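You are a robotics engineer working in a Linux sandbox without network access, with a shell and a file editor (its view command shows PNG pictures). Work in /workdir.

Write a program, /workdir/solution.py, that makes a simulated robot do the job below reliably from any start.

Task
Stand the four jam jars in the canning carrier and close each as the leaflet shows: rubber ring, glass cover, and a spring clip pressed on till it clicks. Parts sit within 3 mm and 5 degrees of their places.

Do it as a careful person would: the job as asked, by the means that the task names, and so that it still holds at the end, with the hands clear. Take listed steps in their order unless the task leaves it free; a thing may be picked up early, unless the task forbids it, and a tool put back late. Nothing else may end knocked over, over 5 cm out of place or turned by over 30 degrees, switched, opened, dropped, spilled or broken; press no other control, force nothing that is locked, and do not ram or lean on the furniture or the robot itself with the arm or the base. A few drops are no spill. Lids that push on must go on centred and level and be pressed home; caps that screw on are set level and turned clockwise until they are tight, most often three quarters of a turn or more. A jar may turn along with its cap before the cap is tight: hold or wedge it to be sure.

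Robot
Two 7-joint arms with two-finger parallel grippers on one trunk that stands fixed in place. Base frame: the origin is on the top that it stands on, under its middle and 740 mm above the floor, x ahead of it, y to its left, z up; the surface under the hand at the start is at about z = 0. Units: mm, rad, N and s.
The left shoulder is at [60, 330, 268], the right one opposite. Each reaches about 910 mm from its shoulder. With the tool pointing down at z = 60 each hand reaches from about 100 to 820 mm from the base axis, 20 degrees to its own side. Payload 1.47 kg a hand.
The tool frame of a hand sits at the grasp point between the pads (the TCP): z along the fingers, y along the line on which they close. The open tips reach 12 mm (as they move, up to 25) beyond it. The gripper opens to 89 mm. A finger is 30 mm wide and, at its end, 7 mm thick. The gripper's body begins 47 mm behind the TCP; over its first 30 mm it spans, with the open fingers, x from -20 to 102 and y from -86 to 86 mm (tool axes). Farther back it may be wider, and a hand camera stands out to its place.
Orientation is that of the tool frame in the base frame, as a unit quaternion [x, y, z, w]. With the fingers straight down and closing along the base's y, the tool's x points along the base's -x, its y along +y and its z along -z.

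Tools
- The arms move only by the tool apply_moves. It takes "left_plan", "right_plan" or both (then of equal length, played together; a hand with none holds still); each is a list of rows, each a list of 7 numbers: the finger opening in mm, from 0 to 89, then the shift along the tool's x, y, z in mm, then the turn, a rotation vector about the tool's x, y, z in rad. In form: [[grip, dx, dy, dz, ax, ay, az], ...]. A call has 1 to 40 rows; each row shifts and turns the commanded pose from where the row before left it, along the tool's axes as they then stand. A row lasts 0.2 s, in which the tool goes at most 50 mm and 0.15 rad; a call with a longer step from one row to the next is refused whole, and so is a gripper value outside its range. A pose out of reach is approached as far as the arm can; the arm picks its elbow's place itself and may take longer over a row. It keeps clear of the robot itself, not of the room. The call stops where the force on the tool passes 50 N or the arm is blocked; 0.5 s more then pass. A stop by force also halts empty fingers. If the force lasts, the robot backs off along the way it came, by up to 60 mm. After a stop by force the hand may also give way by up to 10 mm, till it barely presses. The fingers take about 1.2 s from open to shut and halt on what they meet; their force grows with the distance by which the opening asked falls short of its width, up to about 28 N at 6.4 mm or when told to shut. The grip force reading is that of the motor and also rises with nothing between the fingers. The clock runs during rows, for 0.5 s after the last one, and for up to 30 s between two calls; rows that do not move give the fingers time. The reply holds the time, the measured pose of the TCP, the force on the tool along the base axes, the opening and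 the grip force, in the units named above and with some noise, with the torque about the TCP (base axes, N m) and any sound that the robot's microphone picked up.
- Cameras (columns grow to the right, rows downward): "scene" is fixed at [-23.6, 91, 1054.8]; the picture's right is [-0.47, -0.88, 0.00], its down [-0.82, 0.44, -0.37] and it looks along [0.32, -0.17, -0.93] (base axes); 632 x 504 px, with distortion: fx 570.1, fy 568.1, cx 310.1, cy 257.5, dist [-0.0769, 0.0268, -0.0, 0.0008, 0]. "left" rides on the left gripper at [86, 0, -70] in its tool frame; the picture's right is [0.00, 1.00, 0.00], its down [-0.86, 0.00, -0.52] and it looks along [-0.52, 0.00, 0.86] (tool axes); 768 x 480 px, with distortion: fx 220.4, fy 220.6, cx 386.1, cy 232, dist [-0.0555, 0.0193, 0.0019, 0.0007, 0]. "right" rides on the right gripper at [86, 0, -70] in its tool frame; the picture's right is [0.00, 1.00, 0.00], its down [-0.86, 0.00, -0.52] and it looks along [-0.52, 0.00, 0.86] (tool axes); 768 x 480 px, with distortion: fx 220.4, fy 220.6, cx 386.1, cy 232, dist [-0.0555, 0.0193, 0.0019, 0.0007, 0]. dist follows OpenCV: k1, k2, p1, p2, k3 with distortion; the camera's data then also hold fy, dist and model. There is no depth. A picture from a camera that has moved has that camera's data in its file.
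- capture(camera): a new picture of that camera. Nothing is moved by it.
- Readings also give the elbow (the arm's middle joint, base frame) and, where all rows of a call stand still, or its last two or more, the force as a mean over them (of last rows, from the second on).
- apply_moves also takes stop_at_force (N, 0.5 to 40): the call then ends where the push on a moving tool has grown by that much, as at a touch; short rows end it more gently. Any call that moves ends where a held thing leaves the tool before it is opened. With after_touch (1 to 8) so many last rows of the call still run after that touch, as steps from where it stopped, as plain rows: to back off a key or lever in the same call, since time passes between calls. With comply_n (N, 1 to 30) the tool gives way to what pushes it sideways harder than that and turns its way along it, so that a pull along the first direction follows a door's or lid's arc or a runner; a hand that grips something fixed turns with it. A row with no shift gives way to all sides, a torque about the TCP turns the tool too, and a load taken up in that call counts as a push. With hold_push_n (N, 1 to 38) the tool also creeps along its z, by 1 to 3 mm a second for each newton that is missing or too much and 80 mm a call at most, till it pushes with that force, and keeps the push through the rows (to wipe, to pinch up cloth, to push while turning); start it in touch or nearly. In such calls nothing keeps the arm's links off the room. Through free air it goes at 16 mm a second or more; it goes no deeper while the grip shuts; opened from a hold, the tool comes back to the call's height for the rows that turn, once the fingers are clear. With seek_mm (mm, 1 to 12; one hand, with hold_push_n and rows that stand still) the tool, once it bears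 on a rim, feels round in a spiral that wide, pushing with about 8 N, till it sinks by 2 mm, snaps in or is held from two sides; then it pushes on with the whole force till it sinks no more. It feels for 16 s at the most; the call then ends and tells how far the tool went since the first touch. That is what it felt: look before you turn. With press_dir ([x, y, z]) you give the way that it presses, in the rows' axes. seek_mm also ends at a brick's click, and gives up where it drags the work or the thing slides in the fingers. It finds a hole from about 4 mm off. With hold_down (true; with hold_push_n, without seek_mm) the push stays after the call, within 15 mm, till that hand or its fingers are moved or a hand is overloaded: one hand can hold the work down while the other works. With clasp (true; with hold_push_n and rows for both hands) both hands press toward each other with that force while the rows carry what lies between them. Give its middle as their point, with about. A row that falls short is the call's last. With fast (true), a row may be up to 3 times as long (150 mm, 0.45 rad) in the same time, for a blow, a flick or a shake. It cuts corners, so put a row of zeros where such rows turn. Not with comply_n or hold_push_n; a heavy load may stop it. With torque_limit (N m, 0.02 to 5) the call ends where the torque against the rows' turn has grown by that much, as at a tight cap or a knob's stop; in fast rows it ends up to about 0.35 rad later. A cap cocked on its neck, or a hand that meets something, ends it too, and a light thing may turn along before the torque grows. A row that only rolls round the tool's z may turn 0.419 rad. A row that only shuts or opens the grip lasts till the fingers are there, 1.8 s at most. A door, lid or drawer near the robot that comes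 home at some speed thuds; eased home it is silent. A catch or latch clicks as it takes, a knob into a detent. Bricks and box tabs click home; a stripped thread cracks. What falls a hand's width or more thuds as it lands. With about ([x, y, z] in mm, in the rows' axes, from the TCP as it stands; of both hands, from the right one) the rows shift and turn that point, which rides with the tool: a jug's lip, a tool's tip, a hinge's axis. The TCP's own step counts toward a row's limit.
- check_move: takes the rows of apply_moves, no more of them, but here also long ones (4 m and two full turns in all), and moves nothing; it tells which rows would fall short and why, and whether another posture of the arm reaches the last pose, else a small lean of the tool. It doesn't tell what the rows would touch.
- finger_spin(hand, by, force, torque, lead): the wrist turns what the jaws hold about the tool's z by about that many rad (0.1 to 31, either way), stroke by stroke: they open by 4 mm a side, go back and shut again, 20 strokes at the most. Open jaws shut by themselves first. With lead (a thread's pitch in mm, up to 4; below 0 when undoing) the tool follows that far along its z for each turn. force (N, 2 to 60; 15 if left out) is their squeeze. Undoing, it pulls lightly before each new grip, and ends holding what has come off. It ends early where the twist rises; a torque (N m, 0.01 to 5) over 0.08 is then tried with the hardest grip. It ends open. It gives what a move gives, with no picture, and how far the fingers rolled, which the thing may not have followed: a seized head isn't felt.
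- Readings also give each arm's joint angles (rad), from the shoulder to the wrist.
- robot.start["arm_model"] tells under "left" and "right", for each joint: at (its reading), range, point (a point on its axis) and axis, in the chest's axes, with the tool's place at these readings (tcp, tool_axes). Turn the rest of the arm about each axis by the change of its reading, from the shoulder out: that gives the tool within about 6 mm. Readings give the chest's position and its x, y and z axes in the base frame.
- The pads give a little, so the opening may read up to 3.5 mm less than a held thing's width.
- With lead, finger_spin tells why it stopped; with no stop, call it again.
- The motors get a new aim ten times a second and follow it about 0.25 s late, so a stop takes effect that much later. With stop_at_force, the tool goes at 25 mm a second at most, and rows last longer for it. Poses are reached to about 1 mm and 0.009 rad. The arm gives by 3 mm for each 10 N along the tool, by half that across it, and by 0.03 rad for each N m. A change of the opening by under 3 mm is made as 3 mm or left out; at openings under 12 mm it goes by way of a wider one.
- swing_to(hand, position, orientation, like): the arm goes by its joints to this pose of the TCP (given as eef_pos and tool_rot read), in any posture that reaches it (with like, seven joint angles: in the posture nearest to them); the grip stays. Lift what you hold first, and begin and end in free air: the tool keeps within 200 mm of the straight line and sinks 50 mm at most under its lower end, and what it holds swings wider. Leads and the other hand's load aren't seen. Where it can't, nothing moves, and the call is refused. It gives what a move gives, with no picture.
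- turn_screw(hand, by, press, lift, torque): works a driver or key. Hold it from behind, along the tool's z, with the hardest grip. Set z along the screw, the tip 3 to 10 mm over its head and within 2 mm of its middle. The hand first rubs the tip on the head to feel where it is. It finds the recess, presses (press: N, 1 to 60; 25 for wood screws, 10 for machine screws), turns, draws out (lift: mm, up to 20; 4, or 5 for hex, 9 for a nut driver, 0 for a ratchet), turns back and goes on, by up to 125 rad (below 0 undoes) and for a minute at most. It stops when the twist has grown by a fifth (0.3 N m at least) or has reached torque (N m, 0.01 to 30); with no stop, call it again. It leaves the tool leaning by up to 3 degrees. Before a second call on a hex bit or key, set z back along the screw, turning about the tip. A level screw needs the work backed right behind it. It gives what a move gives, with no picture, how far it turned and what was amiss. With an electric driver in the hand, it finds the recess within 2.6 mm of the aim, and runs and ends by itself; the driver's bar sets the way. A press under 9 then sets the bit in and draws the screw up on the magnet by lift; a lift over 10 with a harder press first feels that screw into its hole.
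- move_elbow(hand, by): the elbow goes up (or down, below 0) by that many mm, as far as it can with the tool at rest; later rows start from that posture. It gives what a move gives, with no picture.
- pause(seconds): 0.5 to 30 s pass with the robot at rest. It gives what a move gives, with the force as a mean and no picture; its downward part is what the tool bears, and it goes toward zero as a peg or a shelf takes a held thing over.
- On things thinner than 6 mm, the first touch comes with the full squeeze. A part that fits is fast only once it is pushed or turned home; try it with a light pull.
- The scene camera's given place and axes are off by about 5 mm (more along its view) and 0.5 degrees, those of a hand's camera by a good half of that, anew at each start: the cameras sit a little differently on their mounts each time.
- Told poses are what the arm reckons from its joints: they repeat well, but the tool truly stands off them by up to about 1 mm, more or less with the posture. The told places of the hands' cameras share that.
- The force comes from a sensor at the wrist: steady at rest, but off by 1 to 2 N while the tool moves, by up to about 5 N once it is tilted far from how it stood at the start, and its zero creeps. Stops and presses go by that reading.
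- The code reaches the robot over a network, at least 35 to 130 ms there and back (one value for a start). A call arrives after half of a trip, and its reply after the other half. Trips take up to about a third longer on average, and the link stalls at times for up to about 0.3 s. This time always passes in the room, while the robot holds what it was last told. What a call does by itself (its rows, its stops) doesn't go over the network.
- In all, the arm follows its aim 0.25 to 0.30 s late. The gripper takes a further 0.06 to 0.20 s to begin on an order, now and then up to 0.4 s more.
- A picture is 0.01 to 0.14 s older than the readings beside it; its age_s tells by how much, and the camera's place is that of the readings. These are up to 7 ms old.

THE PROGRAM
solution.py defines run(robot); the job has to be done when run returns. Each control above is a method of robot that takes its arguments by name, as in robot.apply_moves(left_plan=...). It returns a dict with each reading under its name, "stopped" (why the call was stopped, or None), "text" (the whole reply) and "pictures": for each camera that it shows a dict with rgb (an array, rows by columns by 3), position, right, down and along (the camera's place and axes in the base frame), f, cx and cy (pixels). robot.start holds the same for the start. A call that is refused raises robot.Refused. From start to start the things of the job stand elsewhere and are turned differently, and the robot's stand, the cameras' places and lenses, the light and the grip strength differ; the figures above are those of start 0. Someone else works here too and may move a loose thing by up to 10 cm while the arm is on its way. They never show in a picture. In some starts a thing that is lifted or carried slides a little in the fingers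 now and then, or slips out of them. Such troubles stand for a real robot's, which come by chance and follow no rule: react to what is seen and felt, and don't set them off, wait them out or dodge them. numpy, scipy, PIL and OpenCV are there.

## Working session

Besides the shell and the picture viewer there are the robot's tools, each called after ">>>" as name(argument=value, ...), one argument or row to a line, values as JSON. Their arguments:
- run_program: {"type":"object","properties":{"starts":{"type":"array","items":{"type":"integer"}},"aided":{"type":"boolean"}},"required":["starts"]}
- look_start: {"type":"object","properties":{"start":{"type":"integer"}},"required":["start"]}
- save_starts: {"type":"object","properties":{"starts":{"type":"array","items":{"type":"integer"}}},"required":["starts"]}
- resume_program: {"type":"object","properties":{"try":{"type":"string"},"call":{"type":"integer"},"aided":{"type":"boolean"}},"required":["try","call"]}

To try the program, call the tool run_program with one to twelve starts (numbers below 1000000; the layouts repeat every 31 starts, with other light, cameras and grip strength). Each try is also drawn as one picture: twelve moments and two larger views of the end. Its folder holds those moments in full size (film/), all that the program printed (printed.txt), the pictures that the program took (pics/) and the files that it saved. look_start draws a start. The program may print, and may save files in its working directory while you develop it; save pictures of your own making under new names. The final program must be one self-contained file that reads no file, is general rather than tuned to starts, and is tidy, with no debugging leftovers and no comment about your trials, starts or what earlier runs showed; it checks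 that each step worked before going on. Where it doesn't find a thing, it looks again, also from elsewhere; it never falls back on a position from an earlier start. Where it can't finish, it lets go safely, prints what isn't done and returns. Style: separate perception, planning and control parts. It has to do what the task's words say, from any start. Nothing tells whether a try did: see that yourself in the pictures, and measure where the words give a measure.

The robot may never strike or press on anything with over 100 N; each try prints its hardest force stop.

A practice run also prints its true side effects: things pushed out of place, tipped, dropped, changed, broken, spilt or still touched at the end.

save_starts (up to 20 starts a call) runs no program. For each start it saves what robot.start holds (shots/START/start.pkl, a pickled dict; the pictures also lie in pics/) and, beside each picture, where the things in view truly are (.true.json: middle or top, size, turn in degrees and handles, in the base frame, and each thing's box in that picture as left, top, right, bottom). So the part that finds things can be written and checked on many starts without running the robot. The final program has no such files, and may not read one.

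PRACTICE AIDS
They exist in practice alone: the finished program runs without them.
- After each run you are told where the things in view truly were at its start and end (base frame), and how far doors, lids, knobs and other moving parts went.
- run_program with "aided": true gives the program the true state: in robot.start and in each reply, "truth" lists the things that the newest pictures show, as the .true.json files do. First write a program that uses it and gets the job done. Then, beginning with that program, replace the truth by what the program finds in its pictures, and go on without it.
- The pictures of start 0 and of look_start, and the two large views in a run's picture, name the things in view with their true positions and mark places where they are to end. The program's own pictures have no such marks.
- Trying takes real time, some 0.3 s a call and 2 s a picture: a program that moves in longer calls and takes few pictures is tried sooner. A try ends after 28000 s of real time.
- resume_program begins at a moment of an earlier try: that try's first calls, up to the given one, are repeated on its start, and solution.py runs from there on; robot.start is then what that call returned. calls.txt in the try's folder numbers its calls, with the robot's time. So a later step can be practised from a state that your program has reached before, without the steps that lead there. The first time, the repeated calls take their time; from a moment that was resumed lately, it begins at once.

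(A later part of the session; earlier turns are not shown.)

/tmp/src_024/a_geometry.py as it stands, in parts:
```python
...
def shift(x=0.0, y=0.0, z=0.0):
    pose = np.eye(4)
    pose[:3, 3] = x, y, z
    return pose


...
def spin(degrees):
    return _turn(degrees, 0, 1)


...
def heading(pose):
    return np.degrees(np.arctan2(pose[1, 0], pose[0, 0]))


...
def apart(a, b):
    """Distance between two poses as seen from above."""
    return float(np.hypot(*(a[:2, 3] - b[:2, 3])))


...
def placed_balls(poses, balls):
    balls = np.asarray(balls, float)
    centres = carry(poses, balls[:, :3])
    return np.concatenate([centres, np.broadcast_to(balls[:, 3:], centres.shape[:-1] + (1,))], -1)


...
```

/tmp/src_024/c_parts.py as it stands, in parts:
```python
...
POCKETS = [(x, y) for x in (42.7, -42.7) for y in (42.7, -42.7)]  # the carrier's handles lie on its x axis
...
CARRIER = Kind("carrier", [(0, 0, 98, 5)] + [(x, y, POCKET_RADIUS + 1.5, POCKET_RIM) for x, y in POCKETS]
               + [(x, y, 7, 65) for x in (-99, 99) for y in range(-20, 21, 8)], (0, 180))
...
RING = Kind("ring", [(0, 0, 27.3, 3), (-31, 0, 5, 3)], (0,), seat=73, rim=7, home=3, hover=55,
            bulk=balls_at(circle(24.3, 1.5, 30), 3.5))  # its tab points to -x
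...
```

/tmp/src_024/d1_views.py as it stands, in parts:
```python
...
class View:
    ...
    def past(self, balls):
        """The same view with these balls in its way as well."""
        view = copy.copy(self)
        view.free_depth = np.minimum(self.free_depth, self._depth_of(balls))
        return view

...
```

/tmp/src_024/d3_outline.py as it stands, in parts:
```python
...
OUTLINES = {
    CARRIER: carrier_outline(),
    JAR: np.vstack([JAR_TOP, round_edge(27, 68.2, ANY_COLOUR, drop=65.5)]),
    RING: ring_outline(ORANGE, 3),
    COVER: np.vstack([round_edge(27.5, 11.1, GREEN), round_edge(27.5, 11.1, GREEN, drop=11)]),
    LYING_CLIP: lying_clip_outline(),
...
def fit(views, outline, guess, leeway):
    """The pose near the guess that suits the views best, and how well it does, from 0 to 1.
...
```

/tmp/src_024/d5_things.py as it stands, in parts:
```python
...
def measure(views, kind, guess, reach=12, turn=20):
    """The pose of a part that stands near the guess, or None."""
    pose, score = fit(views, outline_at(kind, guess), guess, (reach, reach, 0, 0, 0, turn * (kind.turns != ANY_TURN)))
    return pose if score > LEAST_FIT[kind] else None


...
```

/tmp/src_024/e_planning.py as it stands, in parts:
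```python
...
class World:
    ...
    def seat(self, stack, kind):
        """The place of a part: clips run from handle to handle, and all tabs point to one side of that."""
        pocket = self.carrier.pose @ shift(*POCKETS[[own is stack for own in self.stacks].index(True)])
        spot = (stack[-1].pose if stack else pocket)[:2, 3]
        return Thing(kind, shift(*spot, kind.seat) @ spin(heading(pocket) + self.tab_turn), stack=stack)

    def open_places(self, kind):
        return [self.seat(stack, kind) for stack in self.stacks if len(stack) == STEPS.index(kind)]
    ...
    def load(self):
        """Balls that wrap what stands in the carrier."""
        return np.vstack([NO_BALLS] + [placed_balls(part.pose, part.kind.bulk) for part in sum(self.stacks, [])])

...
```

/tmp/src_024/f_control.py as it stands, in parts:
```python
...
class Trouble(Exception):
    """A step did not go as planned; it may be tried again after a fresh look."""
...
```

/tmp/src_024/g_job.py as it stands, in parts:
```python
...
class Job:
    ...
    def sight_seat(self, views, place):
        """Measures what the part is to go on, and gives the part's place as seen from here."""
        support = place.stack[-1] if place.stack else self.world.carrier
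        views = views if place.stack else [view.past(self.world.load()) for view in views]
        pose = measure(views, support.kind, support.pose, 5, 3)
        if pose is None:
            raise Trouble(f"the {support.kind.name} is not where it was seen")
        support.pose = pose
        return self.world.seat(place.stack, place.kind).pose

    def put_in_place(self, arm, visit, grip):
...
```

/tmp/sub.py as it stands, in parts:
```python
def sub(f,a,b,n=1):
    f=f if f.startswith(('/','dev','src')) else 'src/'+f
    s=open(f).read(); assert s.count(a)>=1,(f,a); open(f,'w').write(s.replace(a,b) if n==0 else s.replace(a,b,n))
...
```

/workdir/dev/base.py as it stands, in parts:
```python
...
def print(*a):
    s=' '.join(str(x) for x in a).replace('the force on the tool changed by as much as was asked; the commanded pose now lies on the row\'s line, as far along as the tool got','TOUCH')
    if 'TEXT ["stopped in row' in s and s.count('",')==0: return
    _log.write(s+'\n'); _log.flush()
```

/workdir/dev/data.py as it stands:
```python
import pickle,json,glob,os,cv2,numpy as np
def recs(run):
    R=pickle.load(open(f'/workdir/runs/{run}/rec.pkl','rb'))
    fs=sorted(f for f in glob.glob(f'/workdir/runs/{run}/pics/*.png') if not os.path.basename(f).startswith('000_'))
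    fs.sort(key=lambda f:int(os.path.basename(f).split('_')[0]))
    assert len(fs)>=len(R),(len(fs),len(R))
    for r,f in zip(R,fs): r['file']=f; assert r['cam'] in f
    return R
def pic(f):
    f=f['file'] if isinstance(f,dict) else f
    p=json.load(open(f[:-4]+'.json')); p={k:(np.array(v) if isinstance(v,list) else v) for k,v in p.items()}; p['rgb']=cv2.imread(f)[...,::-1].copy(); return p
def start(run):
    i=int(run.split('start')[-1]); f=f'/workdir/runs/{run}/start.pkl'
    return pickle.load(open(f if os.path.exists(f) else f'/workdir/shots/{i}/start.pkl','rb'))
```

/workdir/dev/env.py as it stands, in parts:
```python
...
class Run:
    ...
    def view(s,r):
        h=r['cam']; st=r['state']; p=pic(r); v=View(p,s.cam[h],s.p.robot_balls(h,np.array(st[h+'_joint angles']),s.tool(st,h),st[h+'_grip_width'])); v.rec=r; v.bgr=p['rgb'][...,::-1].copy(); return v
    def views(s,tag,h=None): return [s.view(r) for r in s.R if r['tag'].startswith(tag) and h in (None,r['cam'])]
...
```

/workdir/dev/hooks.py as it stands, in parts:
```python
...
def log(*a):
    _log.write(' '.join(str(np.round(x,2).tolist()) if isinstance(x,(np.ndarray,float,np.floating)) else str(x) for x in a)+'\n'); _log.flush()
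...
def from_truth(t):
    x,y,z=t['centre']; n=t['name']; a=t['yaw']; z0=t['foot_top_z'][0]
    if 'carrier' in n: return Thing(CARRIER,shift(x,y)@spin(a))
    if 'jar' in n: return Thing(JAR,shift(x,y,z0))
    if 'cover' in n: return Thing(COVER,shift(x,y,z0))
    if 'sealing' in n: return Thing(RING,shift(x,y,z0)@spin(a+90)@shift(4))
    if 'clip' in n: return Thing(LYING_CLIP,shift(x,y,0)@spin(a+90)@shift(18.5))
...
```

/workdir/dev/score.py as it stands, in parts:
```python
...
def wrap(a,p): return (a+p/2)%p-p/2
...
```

```bash
cd /workdir && ./lg 024_start102 $(grep -n 'MOVE right cover' runs/024_start102/log.txt | head -1 | cut -d: -f1) $(grep -n 'PLACED cover' runs/024_start102/log.txt | head -1 | cut -d: -f1) 150
```

```text
MOVE right cover [195,-95,0] -> seat [344,-260,76] tilt 0 w 55 cost 1.39 cpu 0.54
371 a r [228.7,-348.5,153.2] F [-0.1,0,-0.1] w72.5 
372 swing r [195.2,-95.4,119.8] F [0.1,-0.2,-0.2] w72.5 dq 0.02 
373 swing r [194.9,-95,84.6] F [0.2,0,0.2] w72.5 dq 0.03 
374 a r [194.7,-95.2,84.3] F [0.1,-0.1,0] w72.5 
375 cap
 see cover s 0.32 d [-1,-1.1,0] [0,0] err [0,-1.6,0]
376 a r [195,-96.3,40.2] F [-0.1,0.1,0] w72.5   aim [0,0.3,0.2] 0.19
377 cap
 see cover s 0.35 d [0.1,-0.1,0] [0,0] err [0.2,-1.6,0]
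378 a r [195,-96.3,24.9] F [0.2,0.2,0] w72.5   aim [-0.2,0.3,0.4] 0.15
379 cap
 see cover s 0.34 d [0.2,0,0] [0,0] err [0.4,-1.4,0]
380 a r [195.1,-96.1,25.5] F [0.1,0.4,1.3] w54 
381 a r [194.8,-96.9,84.6] F [-0.1,-0.1,-0.5] w54   aim [-0.4,-0.3,0.1] 0.16
382 cap
 hand cover s 0.35 d [-0.2,0.2,-1.6] [0,0] err [0.4,-1.4,0]
 wide cover s 0.36 d [-0.7,0.2,-2.1] [0,0] err [0.2,-1.7,-0.5]
 tip cover s 0.36 d [-0.2,0.2,-1.5] [-0.6,0] err [0.4,-1.4,0.1]
383 swing r [344.3,-259.7,161] F [-0.2,-0.1,-0.5] w54 dq 0.03 
384 a r [344.3,-259.7,160.8] F [0,0.1,-0.6] w54 
385 cap
 hand cover s 0.34 d [-0.3,0,-0.3] [0,0] err [-1.6,-1.6,-0.2]
 wide cover s 0.34 d [-0.6,0,-0.5] [0,0] err [-1.7,-1.4,-0.5]
 tip cover s 0.34 d [-0.4,0,-0.4] [-0.1,0] err [-1.6,-1.5,-0.3]
 see ring s 0.54 d [-1.3,0.5,0] [0,1] err [-0.4,-0.7,-0.5] yaw 0
386 a r [342.9,-260.9,119.2] F [-0.2,-0.1,-0.4] w54   aim [-0.2,-0.6,0.2] 0.21
387 cap
 hand cover s 0.38 d [0,0.1,0] [0,0] err [-0.8,-1.4,-0.2]
 wide cover s 0.38 d [0,0.1,-0.2] [0,0] err [-0.8,-1.4,-0.3]
 tip cover s 0.38 d [0.3,0,0.2] [-0.4,0] err [-0.8,-1.7,0.1]
 see ring s 0.56 d [-0.1,0.1,0] [0,-0.1] err [-0.5,-0.8,-0.5] yaw 0
388 a r [343,-260.9,113.5] F [0.3,-0.2,-0.7] w54   aim [0,-0.5,-0.6] 0.31
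389 a r [342.6,-260.2,109.2] F [0.1,-0.2,-0.4] w54   aim [-0.4,0.2,0.1] 0.21
390 a r [342.6,-260.7,107.5] F [-0.3,-0.1,-0.6] w54   aim [-0.4,-0.3,-0.1] 0.21
391 a r [342.7,-260.6,106.1] F [0.1,-0.3,-0.4] w54   aim [-0.3,-0.2,0] 0.21
392 a r [342.8,-260.8,104.7] F [0,-0.4,-0.4] w54   aim [-0.2,-0.4,0.1] 0.21
393 a r [342.6,-260.7,103.9] F [0.1,0.2,0.2] w54   aim [-0.4,-0.3,0.8] 0.21
394 a r [343.1,-260.4,102.7] F [-0.5,2.2,2.5] w54   aim [0.1,0,1.1] 0.37
HIGH cover 0.64
395 a r [342.7,-260.4,101.9] F [0,-0.2,-0.1] w72 
396 a r [342.2,-260.9,162.1] F [0.1,-0.2,0] w72   aim [-0.8,-0.5,0.5] 0.31
397 cap
 see cover s 0.31 d [-1.5,1.3,0] [0,0] err [-1.1,-2.1,0]
PLACED cover [-1.55,1.35] 0.0
```

```bash
cd /workdir && cat > dev/t_bias.py <<'EOF'
import sys,glob,pickle,re,numpy as np
from scipy.spatial.transform import Rotation
np.set_printoptions(precision=2,suppress=True,linewidth=170)
NAME=dict(jar='jam jar',ring='sealing',cover='cover')
rows={}
for d in sorted(sum((glob.glob('/workdir/runs/'+p) for p in sys.argv[1:]),[])):
    R={r['n']:r for r in pickle.load(open(d+'/rec.pkl','rb'))}
    L=open(d+'/log.txt').read().split('\n'); caps=[]; errs=[]
    for i,l in enumerate(L):
        w=l.split()
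        if not w: continue
        if w[0]=='MOVE': tilt=int(w[w.index('tilt')+1]); nudges=0
        if w[0]=='HIGH': nudges+=1; first=len(caps); ne=len(errs)
        if len(w)>1 and w[1]=='capture': caps.append(int(w[0]))
        m=re.match(r'\s+(see|hand) +(\w+) s .* err (\[.*?\])',l)
        if m: errs.append((m[1],m[2],np.array(eval(m[3]))))
        if w[0] in('PLACED','ASKEW') and w[1] in NAME:
            r=R[caps[first]]; T=r['truth']; h=r['cam']; M=Rotation.from_quat(r['state'][h+'_tool_rot']).as_matrix(); p=np.array(r['state'][h+'_eef_pos'])
            y=M[:2,1]/np.linalg.norm(M[:2,1]); x=np.array([-y[1],y[0]]); x*=np.sign(x@M[:2,0]); B=np.array([x,y])
            C=[t for t in T if 'carrier' in t['name']]
            S=[t for t in T if NAME[w[1]] in t['name'] and t['centre'][2]>40]
            if not C or not S: continue
            t=min(S,key=lambda t:np.linalg.norm(t['centre'][:2]-p[:2])); 
            if w[1]=='ring': t=min(S,key=lambda t:np.linalg.norm(t['centre'][:2]-p[:2]+x*42))
            c=np.array(C[0]['centre'][:2]); a=np.radians(C[0]['yaw']); Rm=np.array([[np.cos(a),-np.sin(a)],[np.sin(a),np.cos(a)]])
            q=Rm.T@(np.array(t['centre'][:2])-c); off=q-42.7*np.sign(q)
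            if w[1]=='ring': off[1]-=4.5*np.sign(off[1])
            J=min([t for t in T if 'jam jar' in t['name']],key=lambda u:np.linalg.norm(np.array(u['centre'][:2])-t['centre'][:2]))
            jq=Rm.T@(np.array(J['centre'][:2])-c); joff=jq-42.7*np.sign(jq)
            eh=[e[2][:2] for e in errs[:ne] if e[0]=='hand'][-1]; es=[e[2][:2] for e in errs[:ne] if e[0]=='see'][-1]; ea=errs[ne][2][:2]
            rows.setdefault((w[1],tilt if w[1]!='ring' else tilt>10),[]).append(np.r_[B@Rm@off,B@Rm@(off-joff),B@eh,B@es,B@(eh-es),B@(ea-es),nudges])
print('            nominal  | to jar | hand err | support err | hand-support | after-support | nudges')
for k in sorted(rows):
    a=np.array(rows[k]); print(k,len(a)); print('   mean',a.mean(0)); print('   std ',a.std(0))
EOF
python3 dev/t_bias.py '022*' '023*' '024*'
```

```text
            nominal  | to jar | hand err | support err | hand-support | after-support | nudges
('cover', 0) 71
   mean [ 0.44 -0.18  0.2  -0.18 -0.18  0.16  0.57  0.03 -0.76  0.13 -0.34  0.07  1.01]
   std  [1.34 1.23 0.76 0.71 0.75 0.7  0.92 0.7  0.72 0.69 1.   0.8  0.12]
('cover', 15) 12
   mean [ 0.12 -0.14  0.43 -0.09  0.08  0.06  0.54  0.01 -0.46  0.04 -0.32  0.03  1.  ]
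   std  [1.24 1.11 0.6  0.79 0.48 0.66 0.75 0.7  0.59 0.53 1.01 0.9  0.  ]
('cover', 30) 3
   mean [-1.08 -0.68 -0.93 -0.04  0.49  0.09 -0.28 -0.29  0.77  0.38  0.11  0.5   1.  ]
   std  [0.61 1.13 0.35 0.82 0.07 0.59 0.32 0.55 0.36 0.47 0.84 0.39 0.  ]
('jar', 0) 82
   mean [ 0.17 -0.13  0.    0.    0.38  0.08  0.42 -0.1  -0.03  0.19 -0.1   0.04  1.12]
   std  [0.89 0.82 0.   0.   0.86 0.71 0.67 0.66 0.7  0.59 0.78 0.62 0.48]
('jar', 15) 7
   mean [ 0.24  0.38  0.    0.    0.56 -0.2   0.96 -0.1  -0.4  -0.1  -0.21 -0.25  1.14]
   std  [0.43 0.66 0.   0.   0.89 0.55 0.65 0.63 0.72 0.49 0.44 0.48 0.35]
('jar', 30) 5
   mean [-0.42 -0.06  0.    0.    0.74  0.38  0.57  0.09  0.17  0.29 -0.83  0.06  1.8 ]
   std  [1.18 0.33 0.   0.   0.96 0.71 0.67 0.89 0.33 0.37 0.24 0.21 1.6 ]
('jar', 45) 1
   mean [-1.02 -0.65  0.    0.    0.09  1.2   0.11  0.57 -0.02  0.63 -0.39  0.5   1.  ]
   std  [0. 0. 0. 0. 0. 0. 0. 0. 0. 0. 0. 0. 0.]
('ring', False) 62
   mean [-0.19 -0.12 -0.33 -0.12  0.43  0.17 -0.43  0.14  0.85  0.03  1.03  0.11  1.18]
   std  [0.97 1.1  0.47 0.6  0.71 0.57 0.74 0.67 0.46 0.62 0.56 0.69 0.49]
('ring', True) 27
   mean [-0.78 -0.25 -0.46 -0.07  0.44  0.16 -0.27  0.01  0.71  0.15  0.65  0.03  1.04]
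   std  [1.08 1.01 0.92 0.48 0.84 0.53 0.68 0.64 0.64 0.61 0.49 0.6  0.19]
```

```bash
cd /workdir && python3 - <<'EOF'
import pickle,numpy as np
R=pickle.load(open('runs/024_start115/rec.pkl','rb'))
last=None
for r in R:
    T=[t for t in r['truth'] or [] if np.hypot(t['centre'][0]-113,t['centre'][1]+192)<12 and t['centre'][2]>40]
    s=[(t['name'].split()[-1],t['centre'],t['yaw'],t['tilt']) for t in T]
    if s!=last and s: print(r['n'],s)
    if s: last=s
EOF
./lg 024_start115 757 818 140 | tail -32; cat src/d3_outline.py
```

```text
229 [('jar', [116.0, -189.0, 145.0], 14.0, 0)]
231 [('jar', [113.0, -190.0, 74.0], 14.0, 0)]
252 [('jar', [114.0, -190.0, 43.0], 14.0, 0)]
379 [('jar', [113.0, -190.0, 43.0], 14.0, 0)]
425 [('jar', [113.0, -190.0, 43.0], 14.0, 0), ('ring', [114.0, -194.0, 130.0], -10.0, 0)]
427 [('jar', [113.0, -190.0, 43.0], 14.0, 0), ('ring', [113.0, -195.0, 95.0], -10.0, 0)]
439 [('jar', [113.0, -190.0, 43.0], 14.0, 0), ('ring', [112.0, -195.0, 75.0], -10.0, 0)]
546 [('jar', [113.0, -190.0, 43.0], 14.0, 0), ('cover', [112.0, -191.0, 143.0], 42.0, 0), ('ring', [112.0, -195.0, 75.0], -10.0, 0)]
548 [('jar', [113.0, -190.0, 43.0], 14.0, 0), ('cover', [112.0, -191.0, 98.0], 42.0, 0), ('ring', [112.0, -195.0, 75.0], -10.0, 0)]
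559 [('jar', [113.0, -189.0, 43.0], 15.0, 0), ('cover', [113.0, -190.0, 82.0], 42.0, 0), ('ring', [112.0, -194.0, 75.0], -9.0, 0)]
806 [('jar', [113.0, -190.0, 43.0], 15.0, 0), ('cover', [113.0, -190.0, 82.0], 42.0, 0), ('ring', [112.0, -194.0, 75.0], -9.0, 0)]
905 [('jar', [114.0, -189.0, 43.0], 15.0, 0), ('cover', [113.0, -189.0, 82.0], 44.0, 0), ('ring', [114.0, -194.0, 75.0], -7.0, 0)]
 hand ring s 0.46 d [0,0.5,0] [0,0] err [-0.3,-0.7,0.4] yaw -1
 wide ring s 0.46 d [0,0.5,0] [0,0] err [-0.3,-0.7,0.4] yaw -1
 tip ring s 0.46 d [0.1,0.5,0] [-0.2,0] err [-0.2,-0.7,0.5] yaw -1
422 swing r [289.2,-274.6,151.3] F [0.6,0.6,-0.2] w10.1 dq 0.02 
423 swing r [108.5,-221.8,153.6] F [0.2,0.4,0.2] w10.1 dq 0.03 
424 a r [108.2,-221.9,153.4] F [0,0.5,-0.2] w10.1 
425 cap
 hand ring s 0.54 d [0.1,-0.1,0] [0,0] err [-0.5,0,0] yaw -1
 wide ring s 0.54 d [0.2,-0.1,0] [0,0] err [-0.5,0,0] yaw -1
 tip ring s 0.54 d [0.6,-0.1,0.2] [-0.3,0] err [-0.4,0.4,0.2] yaw -1
 see jar s 0.44 d [-1.4,1.2,0] [0,0] err [0.2,-0.4,-0.5]
426 a r [107.5,-223.9,118.2] F [-0.1,0.6,0.4] w10.1   aim [0.1,-0.7,0.1] 0.29
427 cap
 hand ring s 0.52 d [0.1,0,0] [0,0] err [-0.4,-0.7,0] yaw -1
 wide ring s 0.52 d [0.1,0,0] [0,0] err [-0.4,-0.7,-0.1] yaw -1
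 tip ring s 0.52 d [0.3,0,0.2] [-0.1,0] err [-0.4,-0.5,0.1] yaw -1
 see jar s 0.43 d [0.2,0.2,0] [0,0] err [0,-0.2,-0.5]
428 a r [107.8,-223.1,113.6] F [0.3,0.5,0.1] w10.1   aim [0.6,-0.1,0.5] 0.23
429 a r [106.9,-223.5,108.7] F [0.1,0.5,0.1] w10.1   aim [-0.3,-0.5,0.6] 0.29
430 a r [106.9,-223.2,106.4] F [0.1,0.5,0.3] w10.1   aim [-0.3,-0.2,-0.2] 0.29
431 a r [106.9,-223.2,105.4] F [0.1,0.4,0.3] w10.1   aim [-0.3,-0.2,0.3] 0.29
432 a r [106.7,-223.3,104.2] F [0,0.5,0.2] w10.1   aim [-0.5,-0.3,0.6] 0.29
433 a r [106.7,-223.5,102] F [0.3,0.5,0] w10.1   aim [-0.5,-0.5,-0.1] 0.29
434 a r [106.7,-223.5,100.8] F [0.1,0.8,-0.1] w10.1   aim [-0.5,-0.5,0.2] 0.29
435 a r [107,-223.2,99.3] F [0.3,0.3,-0.2] w10.1   aim [-0.2,-0.2,0.2] 0.29
436 a r [106.8,-223.1,97.9] F [0.2,0.1,2.2] w10.1   aim [-0.4,-0.1,0.3] 0.29
HIGH ring -0.16
437 a r [106.8,-223.2,97.9] F [0.3,0.6,0.2] w19.9 
438 a r [106.5,-223.6,152.9] F [0.3,1,0.1] w19.9   aim [-0.7,-0.6,0.3] 0.33
439 cap
 see ring s 0.57 d [-0.8,0.5,0] [0,0.7] err [-0.3,0.2,-0.5] yaw -0
PLACED ring [-0.75,0.55] 0.67


# ---- measuring a part from near by: its outline is moved until it lies on the picture's edges

ORANGE, LIGHT_ORANGE, GREEN, GREY = (1, -1, 0), (1.3, -0.9, 0), (-1, 1, 0), (-0.6, 0, 1)
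BRIGHT, DARK, ANY_COLOUR = (0.3, 0.4, 0.3), (-0.3, -0.4, -0.3), (0, 0, 0)


def edge(points, normals, colour, drop=0.0, line=False):
    """Rows of an outline: point, outward normal, colour of the inside, drop and inset.

    Where a wall faces the camera, its edge is seen at its foot, which lies lower by drop.
    A line has the colour on itself instead of on one side.
    """
    normals = np.broadcast_to(normals, np.shape(points))
    return np.c_[points, normals, np.tile([*colour, drop, not line], (len(points), 1))]


def round_edge(radius, z, colour, drop=0.0, sense=1):
    return edge(circle(radius, z), sense * circle(1, 0), colour, drop)


def straight_edges(corners, colour, spacing=1.5, up=(0, 0, 1), **more):
    """Edges along the corners, with the part on their left as seen from above."""
    points, directions = along(corners, spacing)
    return edge(points, np.cross(directions, up), colour, **more)


def ring_outline(inner_colour, inner_drop):
    outer = round_edge(27.3, 3, ORANGE, drop=3)
    tab = straight_edges([(-27.5, 4.75, 3), (-35.5, 4.75, 3), (-35.5, -4.75, 3), (-27.5, -4.75, 3)], ORANGE, drop=3)
    return np.vstack([outer[outer[:, 0] > -26.6], round_edge(21.2, 3, inner_colour, inner_drop, sense=-1), tab, tab])


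def lying_clip_outline():
    corners = carry(CLIP_LAID @ shift(7), CLIP_PROFILE)
    return np.vstack([straight_edges(way, GREY, line=True) for way in (corners, corners[::-1])])


def clip_outline(pose):
    shoulder = [(7, 13, 27.3), (7, 29.5, 27.3), (-7, 29.5, 27.3), (-7, 13, 27.3)]
    foot = [(7, 30.5, 0), (-7, 30.5, 0)]
    leg, _ = along([(7, 29.2, 6), (7, 29.2, 26)])
    half = np.vstack([straight_edges(shoulder, ANY_COLOUR), straight_edges(foot, ANY_COLOUR),
                      straight_edges([(7, -8, 36.6), (7, 8, 36.6)], ANY_COLOUR),
                      edge(leg, (0, 1, 0), ANY_COLOUR), edge(leg * [-1, 1, 1], (0, 1, 0), ANY_COLOUR)])
    return np.vstack([edge(carry(side, half[:, :3]), half[:, 3:6] @ side[:3, :3].T, ANY_COLOUR)
                      for side in (pose, pose @ spin(180))])


def carrier_outline():
    holes = [edge(hole + circle(2.2, 0, 4), circle(1, 0, 4), DARK) for hole in HOLES]
    rims = [edge(circle(POCKET_RADIUS, POCKET_RIM) + (x, y, 0), sense * circle(1, 0), BRIGHT, line=True)
            for x, y in POCKETS for sense in (1, -1)]
    return np.vstack(holes + rims + [round_edge(97.5, 5.8, GREY, drop=5.8)])


JAR_TOP = np.vstack([round_edge(18, 74.7, ANY_COLOUR, drop=4.7, sense=-1), round_edge(20.6, 74.3, ANY_COLOUR, drop=5.5),
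                     round_edge(27, 68.2, ANY_COLOUR, drop=2)])
OUTLINES = {
    CARRIER: carrier_outline(),
    JAR: np.vstack([JAR_TOP, round_edge(27, 68.2, ANY_COLOUR, drop=65.5)]),
    RING: ring_outline(ORANGE, 3),
    COVER: np.vstack([round_edge(27.5, 11.1, GREEN), round_edge(27.5, 11.1, GREEN, drop=11)]),
    LYING_CLIP: lying_clip_outline(),
    CLIP: clip_outline(np.eye(4)),
    UPTURNED_CLIP: clip_outline(shift(z=0.6) @ CLIP_UPTURNED),
}
OUTLINES[UPTURNED_COVER] = OUTLINES[COVER]
# In the carrier, a pocket hides the foot of a jar, the jar's dark neck stands in the ring, and the ring shows through the cover.
SEATED_OUTLINES = {**OUTLINES, JAR: JAR_TOP, RING: ring_outline(LIGHT_ORANGE, -2.5),
                   COVER: round_edge(26.5, 12.8, (-0.6, 1.2, -0.3))}


def nudges(steps):
    """Small poses from rows of three shifts and three turns."""
    poses = np.tile(np.eye(4), (len(steps), 1, 1))
    poses[:, :3, :3] = Rotation.from_rotvec(steps[:, 3:], degrees=True).as_matrix()
    poses[:, :3, 3] = steps[:, :3]
    return poses


def lattice(counts):
    return np.stack(np.meshgrid(*(np.arange(-count, count + 1) for count in counts)), -1).reshape(-1, len(counts))


class Gauge:
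    """Tells how well an outline near a pose lies on the edges of a view, seen at a given width."""

    def __init__(self, view, outline, pose, width):
        eye = carry(inv(pose), view.pose[None, :3, 3])[0]
        points, normals = outline[:, :3].copy(), outline[:, 3:6]
        points[:, 2] -= outline[:, 9] * (((eye - points) * normals).sum(1) > 0)
        inner, outer = points - width * outline[:, 10:] * normals, points + width * (2 - outline[:, 10:]) * normals
        seen = view.sees(carry(pose, inner)) & view.sees(carry(pose, outer))
        self.view, self.share_seen, self.is_line = view, seen.mean(), outline[seen, 10] == 0
        self.inner, self.outer, self.colours = inner[seen], outer[seen], outline[seen, 6:9].astype(np.float32)
        self.image = blur(view.log, max(0.6, 0.5 * width * view.camera.focus[0] / np.linalg.norm(eye)))

    def contrasts(self, poses, colour_blind=False):
        inner, outer = (lookup(self.image, self.view.project(carry(poses, spots))) for spots in (self.inner, self.outer))
        step = inner - outer
        coloured = self.colours.any(1) & (self.is_line | (not colour_blind))
        contrast = np.where(coloured, (step * self.colours).sum(-1), 0.6 * np.linalg.norm(step, axis=-1))
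        return contrast / (np.abs(contrast) + 0.3)


def fit(views, outline, guess, leeway):
    """The pose near the guess that suits the views best, and how well it does, from 0 to 1.

    The leeway is given for the three shifts and the three turns, in the axes of the guess.
    """
    leeway = np.array(leeway, float)
    scale = np.repeat([1, np.degrees(1 / np.hypot(*outline[:, :2].T).mean())], 3)

    def judge_near(step, width, colour_blind=False):
        gauges = [Gauge(view, outline, guess @ nudges(step[None])[0], width) for view in views]
        gauges = [gauge for gauge in gauges if gauge.share_seen > 0.15]

        def judge(steps):
            contrasts = [gauge.contrasts(guess @ nudges(steps), colour_blind) for gauge in gauges]
            strain = ((steps / np.maximum(leeway, 1e-6)) ** 2).sum(1)
            return (np.hstack(contrasts).mean(1) if gauges else 0) - 0.02 * strain
        return judge

    def climb(step, judge, strides):
        for stride in strides:
            for _ in range(8):
                steps = np.clip(step + lattice((leeway > 0).astype(int)) * stride * scale, -leeway, leeway)
                scores = judge(steps)
                if scores.max() <= scores[len(steps) // 2]:
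                    break
                step = steps[scores.argmax()]
        return step, scores.max()

    def summit(step):
        step, _ = climb(step, judge_near(step, 1.6), [0.8])
        return climb(step, judge_near(step, 0.9), [0.5, 0.25])

    starts = [np.zeros(6)]
    if leeway[:3].max() > 3:
        steps = np.clip(lattice(np.ceil(leeway / scale / 2.5).astype(int)) * 2.5 * scale, -leeway, leeway)
        scores = judge_near(starts[0], 2.5)(steps)
        for _ in range(2):
            starts.append(steps[scores.argmax()])
            scores[np.abs((steps - starts[-1]) / scale).max(1) < 3] = -1
    step, score = max(map(summit, starts), key=lambda found: found[1])
    # Colours tell which edge is meant; where exactly it lies is told better by its whole contrast.
    step, _ = climb(step, judge_near(step, 0.6, colour_blind=True), [0.1])
    return guess @ nudges(step[None])[0], float(score)
```

```bash
cd /workdir && cat > dev/t_carr.py <<'EOF'
exec(open('/workdir/dev/env.py').read())
import re
rows=[]
for run in sum((runs(p) for p in sys.argv[1:]),[]):
    X=Run(run); R={r['n']:r for r in X.R}; L=open(f'/workdir/runs/{run}/log.txt').read().split('\n'); caps=[]; errs=[]
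    for l in L:
        w=l.split()
        if not w: continue
        if w[0]=='MOVE': kind=w[2]; done=False
        if len(w)>1 and w[1]=='capture': caps.append(int(w[0]))
        m=re.match(r'\s+(see|hand) +(\w+) s .* err (\[.*?\])',l)
        if m: errs.append((m[1],m[2],np.array(eval(m[3]))))
        if w[0]=='HIGH' and w[1]=='cover' and not done:
            done=True; views=[]
            for n in caps[-2:]:
                r=R[n]; T=[from_truth(t) for t in r['truth'] if 'clip' not in t['name']]
                views.append(X.view(r).past(np.vstack([placed_balls(t.pose,t.kind.bulk) for t in T if t and t.kind is not CARRIER])))
            C=[t for t in T if t and t.kind is CARRIER]
            if not C: continue
            C=C[0].pose; eh=[e[2][:2] for e in errs if e[0]=='hand'][-1]; es=[e[2][:2] for e in errs if e[0]=='see'][-1]
            tool=views[-1].tool; M=tool[:3,:3]; y=M[:2,1]/np.linalg.norm(M[:2,1]); x=np.array([-y[1],y[0]]); x*=np.sign(x@M[:2,0]); B=np.array([x,y])
            pk=min(POCKETS,key=lambda p:apart(C@shift(*p),tool))
            pose,s=fit(views,OUTLINES[CARRIER],C@shift(1,-1)@spin(0.7),(5,5,0,0,0,3))
            ec=(pose@shift(*pk))[:2,3]-(C@shift(*pk))[:2,3]
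            rows.append(np.r_[s,B@eh,B@es,B@ec,B@(es-eh),B@(ec-eh),B@(ec-es),wrap(heading(pose)-heading(C))])
a=np.array(rows); print(len(a),'score|hand|supp|carr|supp-hand|carr-hand|carr-supp|yaw'); print(a.mean(0)); print(a.std(0)); print(a.min(0)); print(a.max(0))
EOF
time python3 dev/t_carr.py '023*' '024*'
```

```text
58 score|hand|supp|carr|supp-hand|carr-hand|carr-supp|yaw
[ 0.44 -0.07  0.19  0.57  0.06  0.37  0.01  0.64 -0.13  0.44 -0.18 -0.2  -0.06  0.01]
[0.06 0.73 0.71 0.94 0.69 0.95 0.75 0.74 0.66 0.65 0.64 0.69 0.68 0.31]
[ 0.33 -1.75 -1.63 -1.29 -1.36 -1.4  -1.55 -0.88 -1.47 -0.69 -1.52 -1.58 -1.29 -0.66]
[0.54 2.05 1.66 3.25 1.9  3.04 1.72 2.33 1.22 1.94 1.   1.4  1.9  0.52]
real	0m19.124s
user	0m17.827s
sys	0m0.890s
```

```bash
cd /workdir && python3 - <<'EOF'
import glob,re
for f in sorted(glob.glob('runs/0[12]*/log.txt')):
    L=open(f).read().split('\n')
    for i,l in enumerate(L):
        if 'slipped out' in l and l.startswith('TROUBLE'):
            j=i
            while not L[j].startswith('MOVE') and j>0: j-=1
            calls=[x for x in L[j:i] if re.match(r'\d+ (apply|swing)',x)]
            W=[float(re.search(r' w ([0-9.]+) ',x)[1]) for x in calls if ' w ' in x]
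            k=max([n for n in range(1,len(W)-1) if W[n]<W[n-1]-4] or [0])
            calls=[x for x in calls if ' w ' in x]
            g=lambda x:(re.search(r'\[(.*?)\]',x)[1].replace(' ',''),float(re.search(r' t ([0-9.]+)',x)[1]))
            print(f.split('/')[1],l.split()[2],'seat' if 'seat' in L[j] else 'spot','calls since grasp',len(calls)-1-k,'dt %.1f'%(g(calls[-1])[1]-g(calls[k])[1]),g(calls[k])[0],'->',g(calls[-1])[0],calls[-1].split()[1])
EOF
```

```text
016_start2 a seat calls since grasp 1 dt 1.5 286.9,322.2,64.1 -> 286.9,321.8,127.6 apply
017_start2 cover seat calls since grasp 4 dt 6.5 282.5,530.2,25.3 -> 271.6,-31.7,160.6 apply
017_start32 cover seat calls since grasp 1 dt 1.5 89.6,154.6,27.3 -> 89.8,154.8,87.6 apply
017_start38 ring seat calls since grasp 1 dt 1.4 193.3,-215.0,38.6 -> 193.9,-214.5,93.0 apply
020_start37 ring spot calls since grasp 2 dt 4.6 374.2,-522.0,44.7 -> 520.3,-324.6,110.1 swing
022_start31 cover seat calls since grasp 1 dt 1.4 411.5,176.0,25.7 -> 411.4,175.8,76.7 apply
022_start31 clip spot calls since grasp 2 dt 3.6 229.0,-524.6,23.1 -> 443.8,-414.5,127.9 swing
022_start38 jar seat calls since grasp 1 dt 1.5 524.9,254.6,64.5 -> 524.7,254.2,126.9 apply
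022_start38 clip seat calls since grasp 2 dt 3.6 353.8,346.9,52.8 -> 346.5,188.9,151.2 swing
022_start38 clip seat calls since grasp 2 dt 3.4 434.0,-357.0,52.8 -> 432.4,-242.8,141.0 swing
022_start38 clip spot calls since grasp 1 dt 1.5 380.1,-6.6,22.7 -> 379.4,-6.4,88.6 apply
022_start42 cover seat calls since grasp 1 dt 1.7 415.5,-93.3,24.5 -> 415.5,-93.4,85.0 apply
022_start47 clip spot calls since grasp 2 dt 3.4 708.8,114.9,23.2 -> 620.9,19.6,98.0 swing
022_start47 clip seat calls since grasp 2 dt 3.7 160.9,-166.9,53.3 -> 253.8,-195.4,149.7 swing
023_start69 clip spot calls since grasp 1 dt 1.5 414.0,-249.3,22.5 -> 413.3,-249.7,88.6 apply
023_start74 clip spot calls since grasp 1 dt 1.0 417.2,103.8,90.3 -> 417.4,103.9,90.2 swing
023_start74 clip seat calls since grasp 20 dt 18.1 322.8,-181.6,191.1 -> 323.3,-182.1,126.0 apply
023_start85 clip spot calls since grasp 2 dt 3.5 512.9,26.7,25.5 -> 586.0,156.4,107.0 swing
023_start85 clip spot calls since grasp 2 dt 2.6 92.9,-80.8,22.8 -> 92.7,-80.6,87.8 swing
024_start115 clip spot calls since grasp 1 dt 1.6 293.1,150.6,25.6 -> 293.4,150.1,90.5 apply
024_start123 ring spot calls since grasp 2 dt 3.3 209.7,-344.1,44.3 -> 405.1,-165.6,84.1 swing
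024_start123 clip spot calls since grasp 4 dt 8.5 446.5,-110.6,22.8 -> 264.1,135.0,30.9 apply
024_start94 clip spot calls since grasp 1 dt 1.5 480.9,359.5,26.0 -> 479.7,360.1,90.5 apply
```

```bash
cd /workdir && python3 - <<'EOF'
exec(open('dev/sub.py').read())
sub('src/g_job.py', '''        """Measures what the part is to go on, and gives the part's place as seen from here."""
        support = place.stack[-1] if place.stack else self.world.carrier
        views = views if place.stack else [view.past(self.world.load()) for view in views]
        pose = measure(views, support.kind, support.pose, 5, 3)
        if pose is None:
            raise Trouble(f"the {support.kind.name} is not where it was seen")
        support.pose = pose
        return self.world.seat(place.stack, place.kind).pose
''', '''        """Measures the carrier and what the part is to go on, and gives the part's place as seen from here."""
        past_load = [view.past(self.world.load()) for view in views]
        for thing, seeing in zip([self.world.carrier, *place.stack[-1:]], (past_load, views)):
            pose = measure(seeing, thing.kind, thing.pose, 5, 3)
            if pose is None:
                raise Trouble(f"the {thing.kind.name} is not where it was seen")
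            thing.pose = pose
        return self.world.seat(place.stack, place.kind).pose
''')
sub('src/e_planning.py', '''        spot = (stack[-1].pose if stack else pocket)[:2, 3]
        return''', '''        spot = (stack[-1].pose if stack else pocket)[:2, 3]
        if kind is not RING:  # a ring has to follow its jar; other parts do not let the play of those under them add up
            spot = (spot + pocket[:2, 3]) / 2
        return''')
EOF
./build.sh && python3 dev/lint.py; ./build.sh dev/hooks.py dev/live.py; rm -rf /tmp/src_025; cp -r src /tmp/src_025
```

```text
unused run
```

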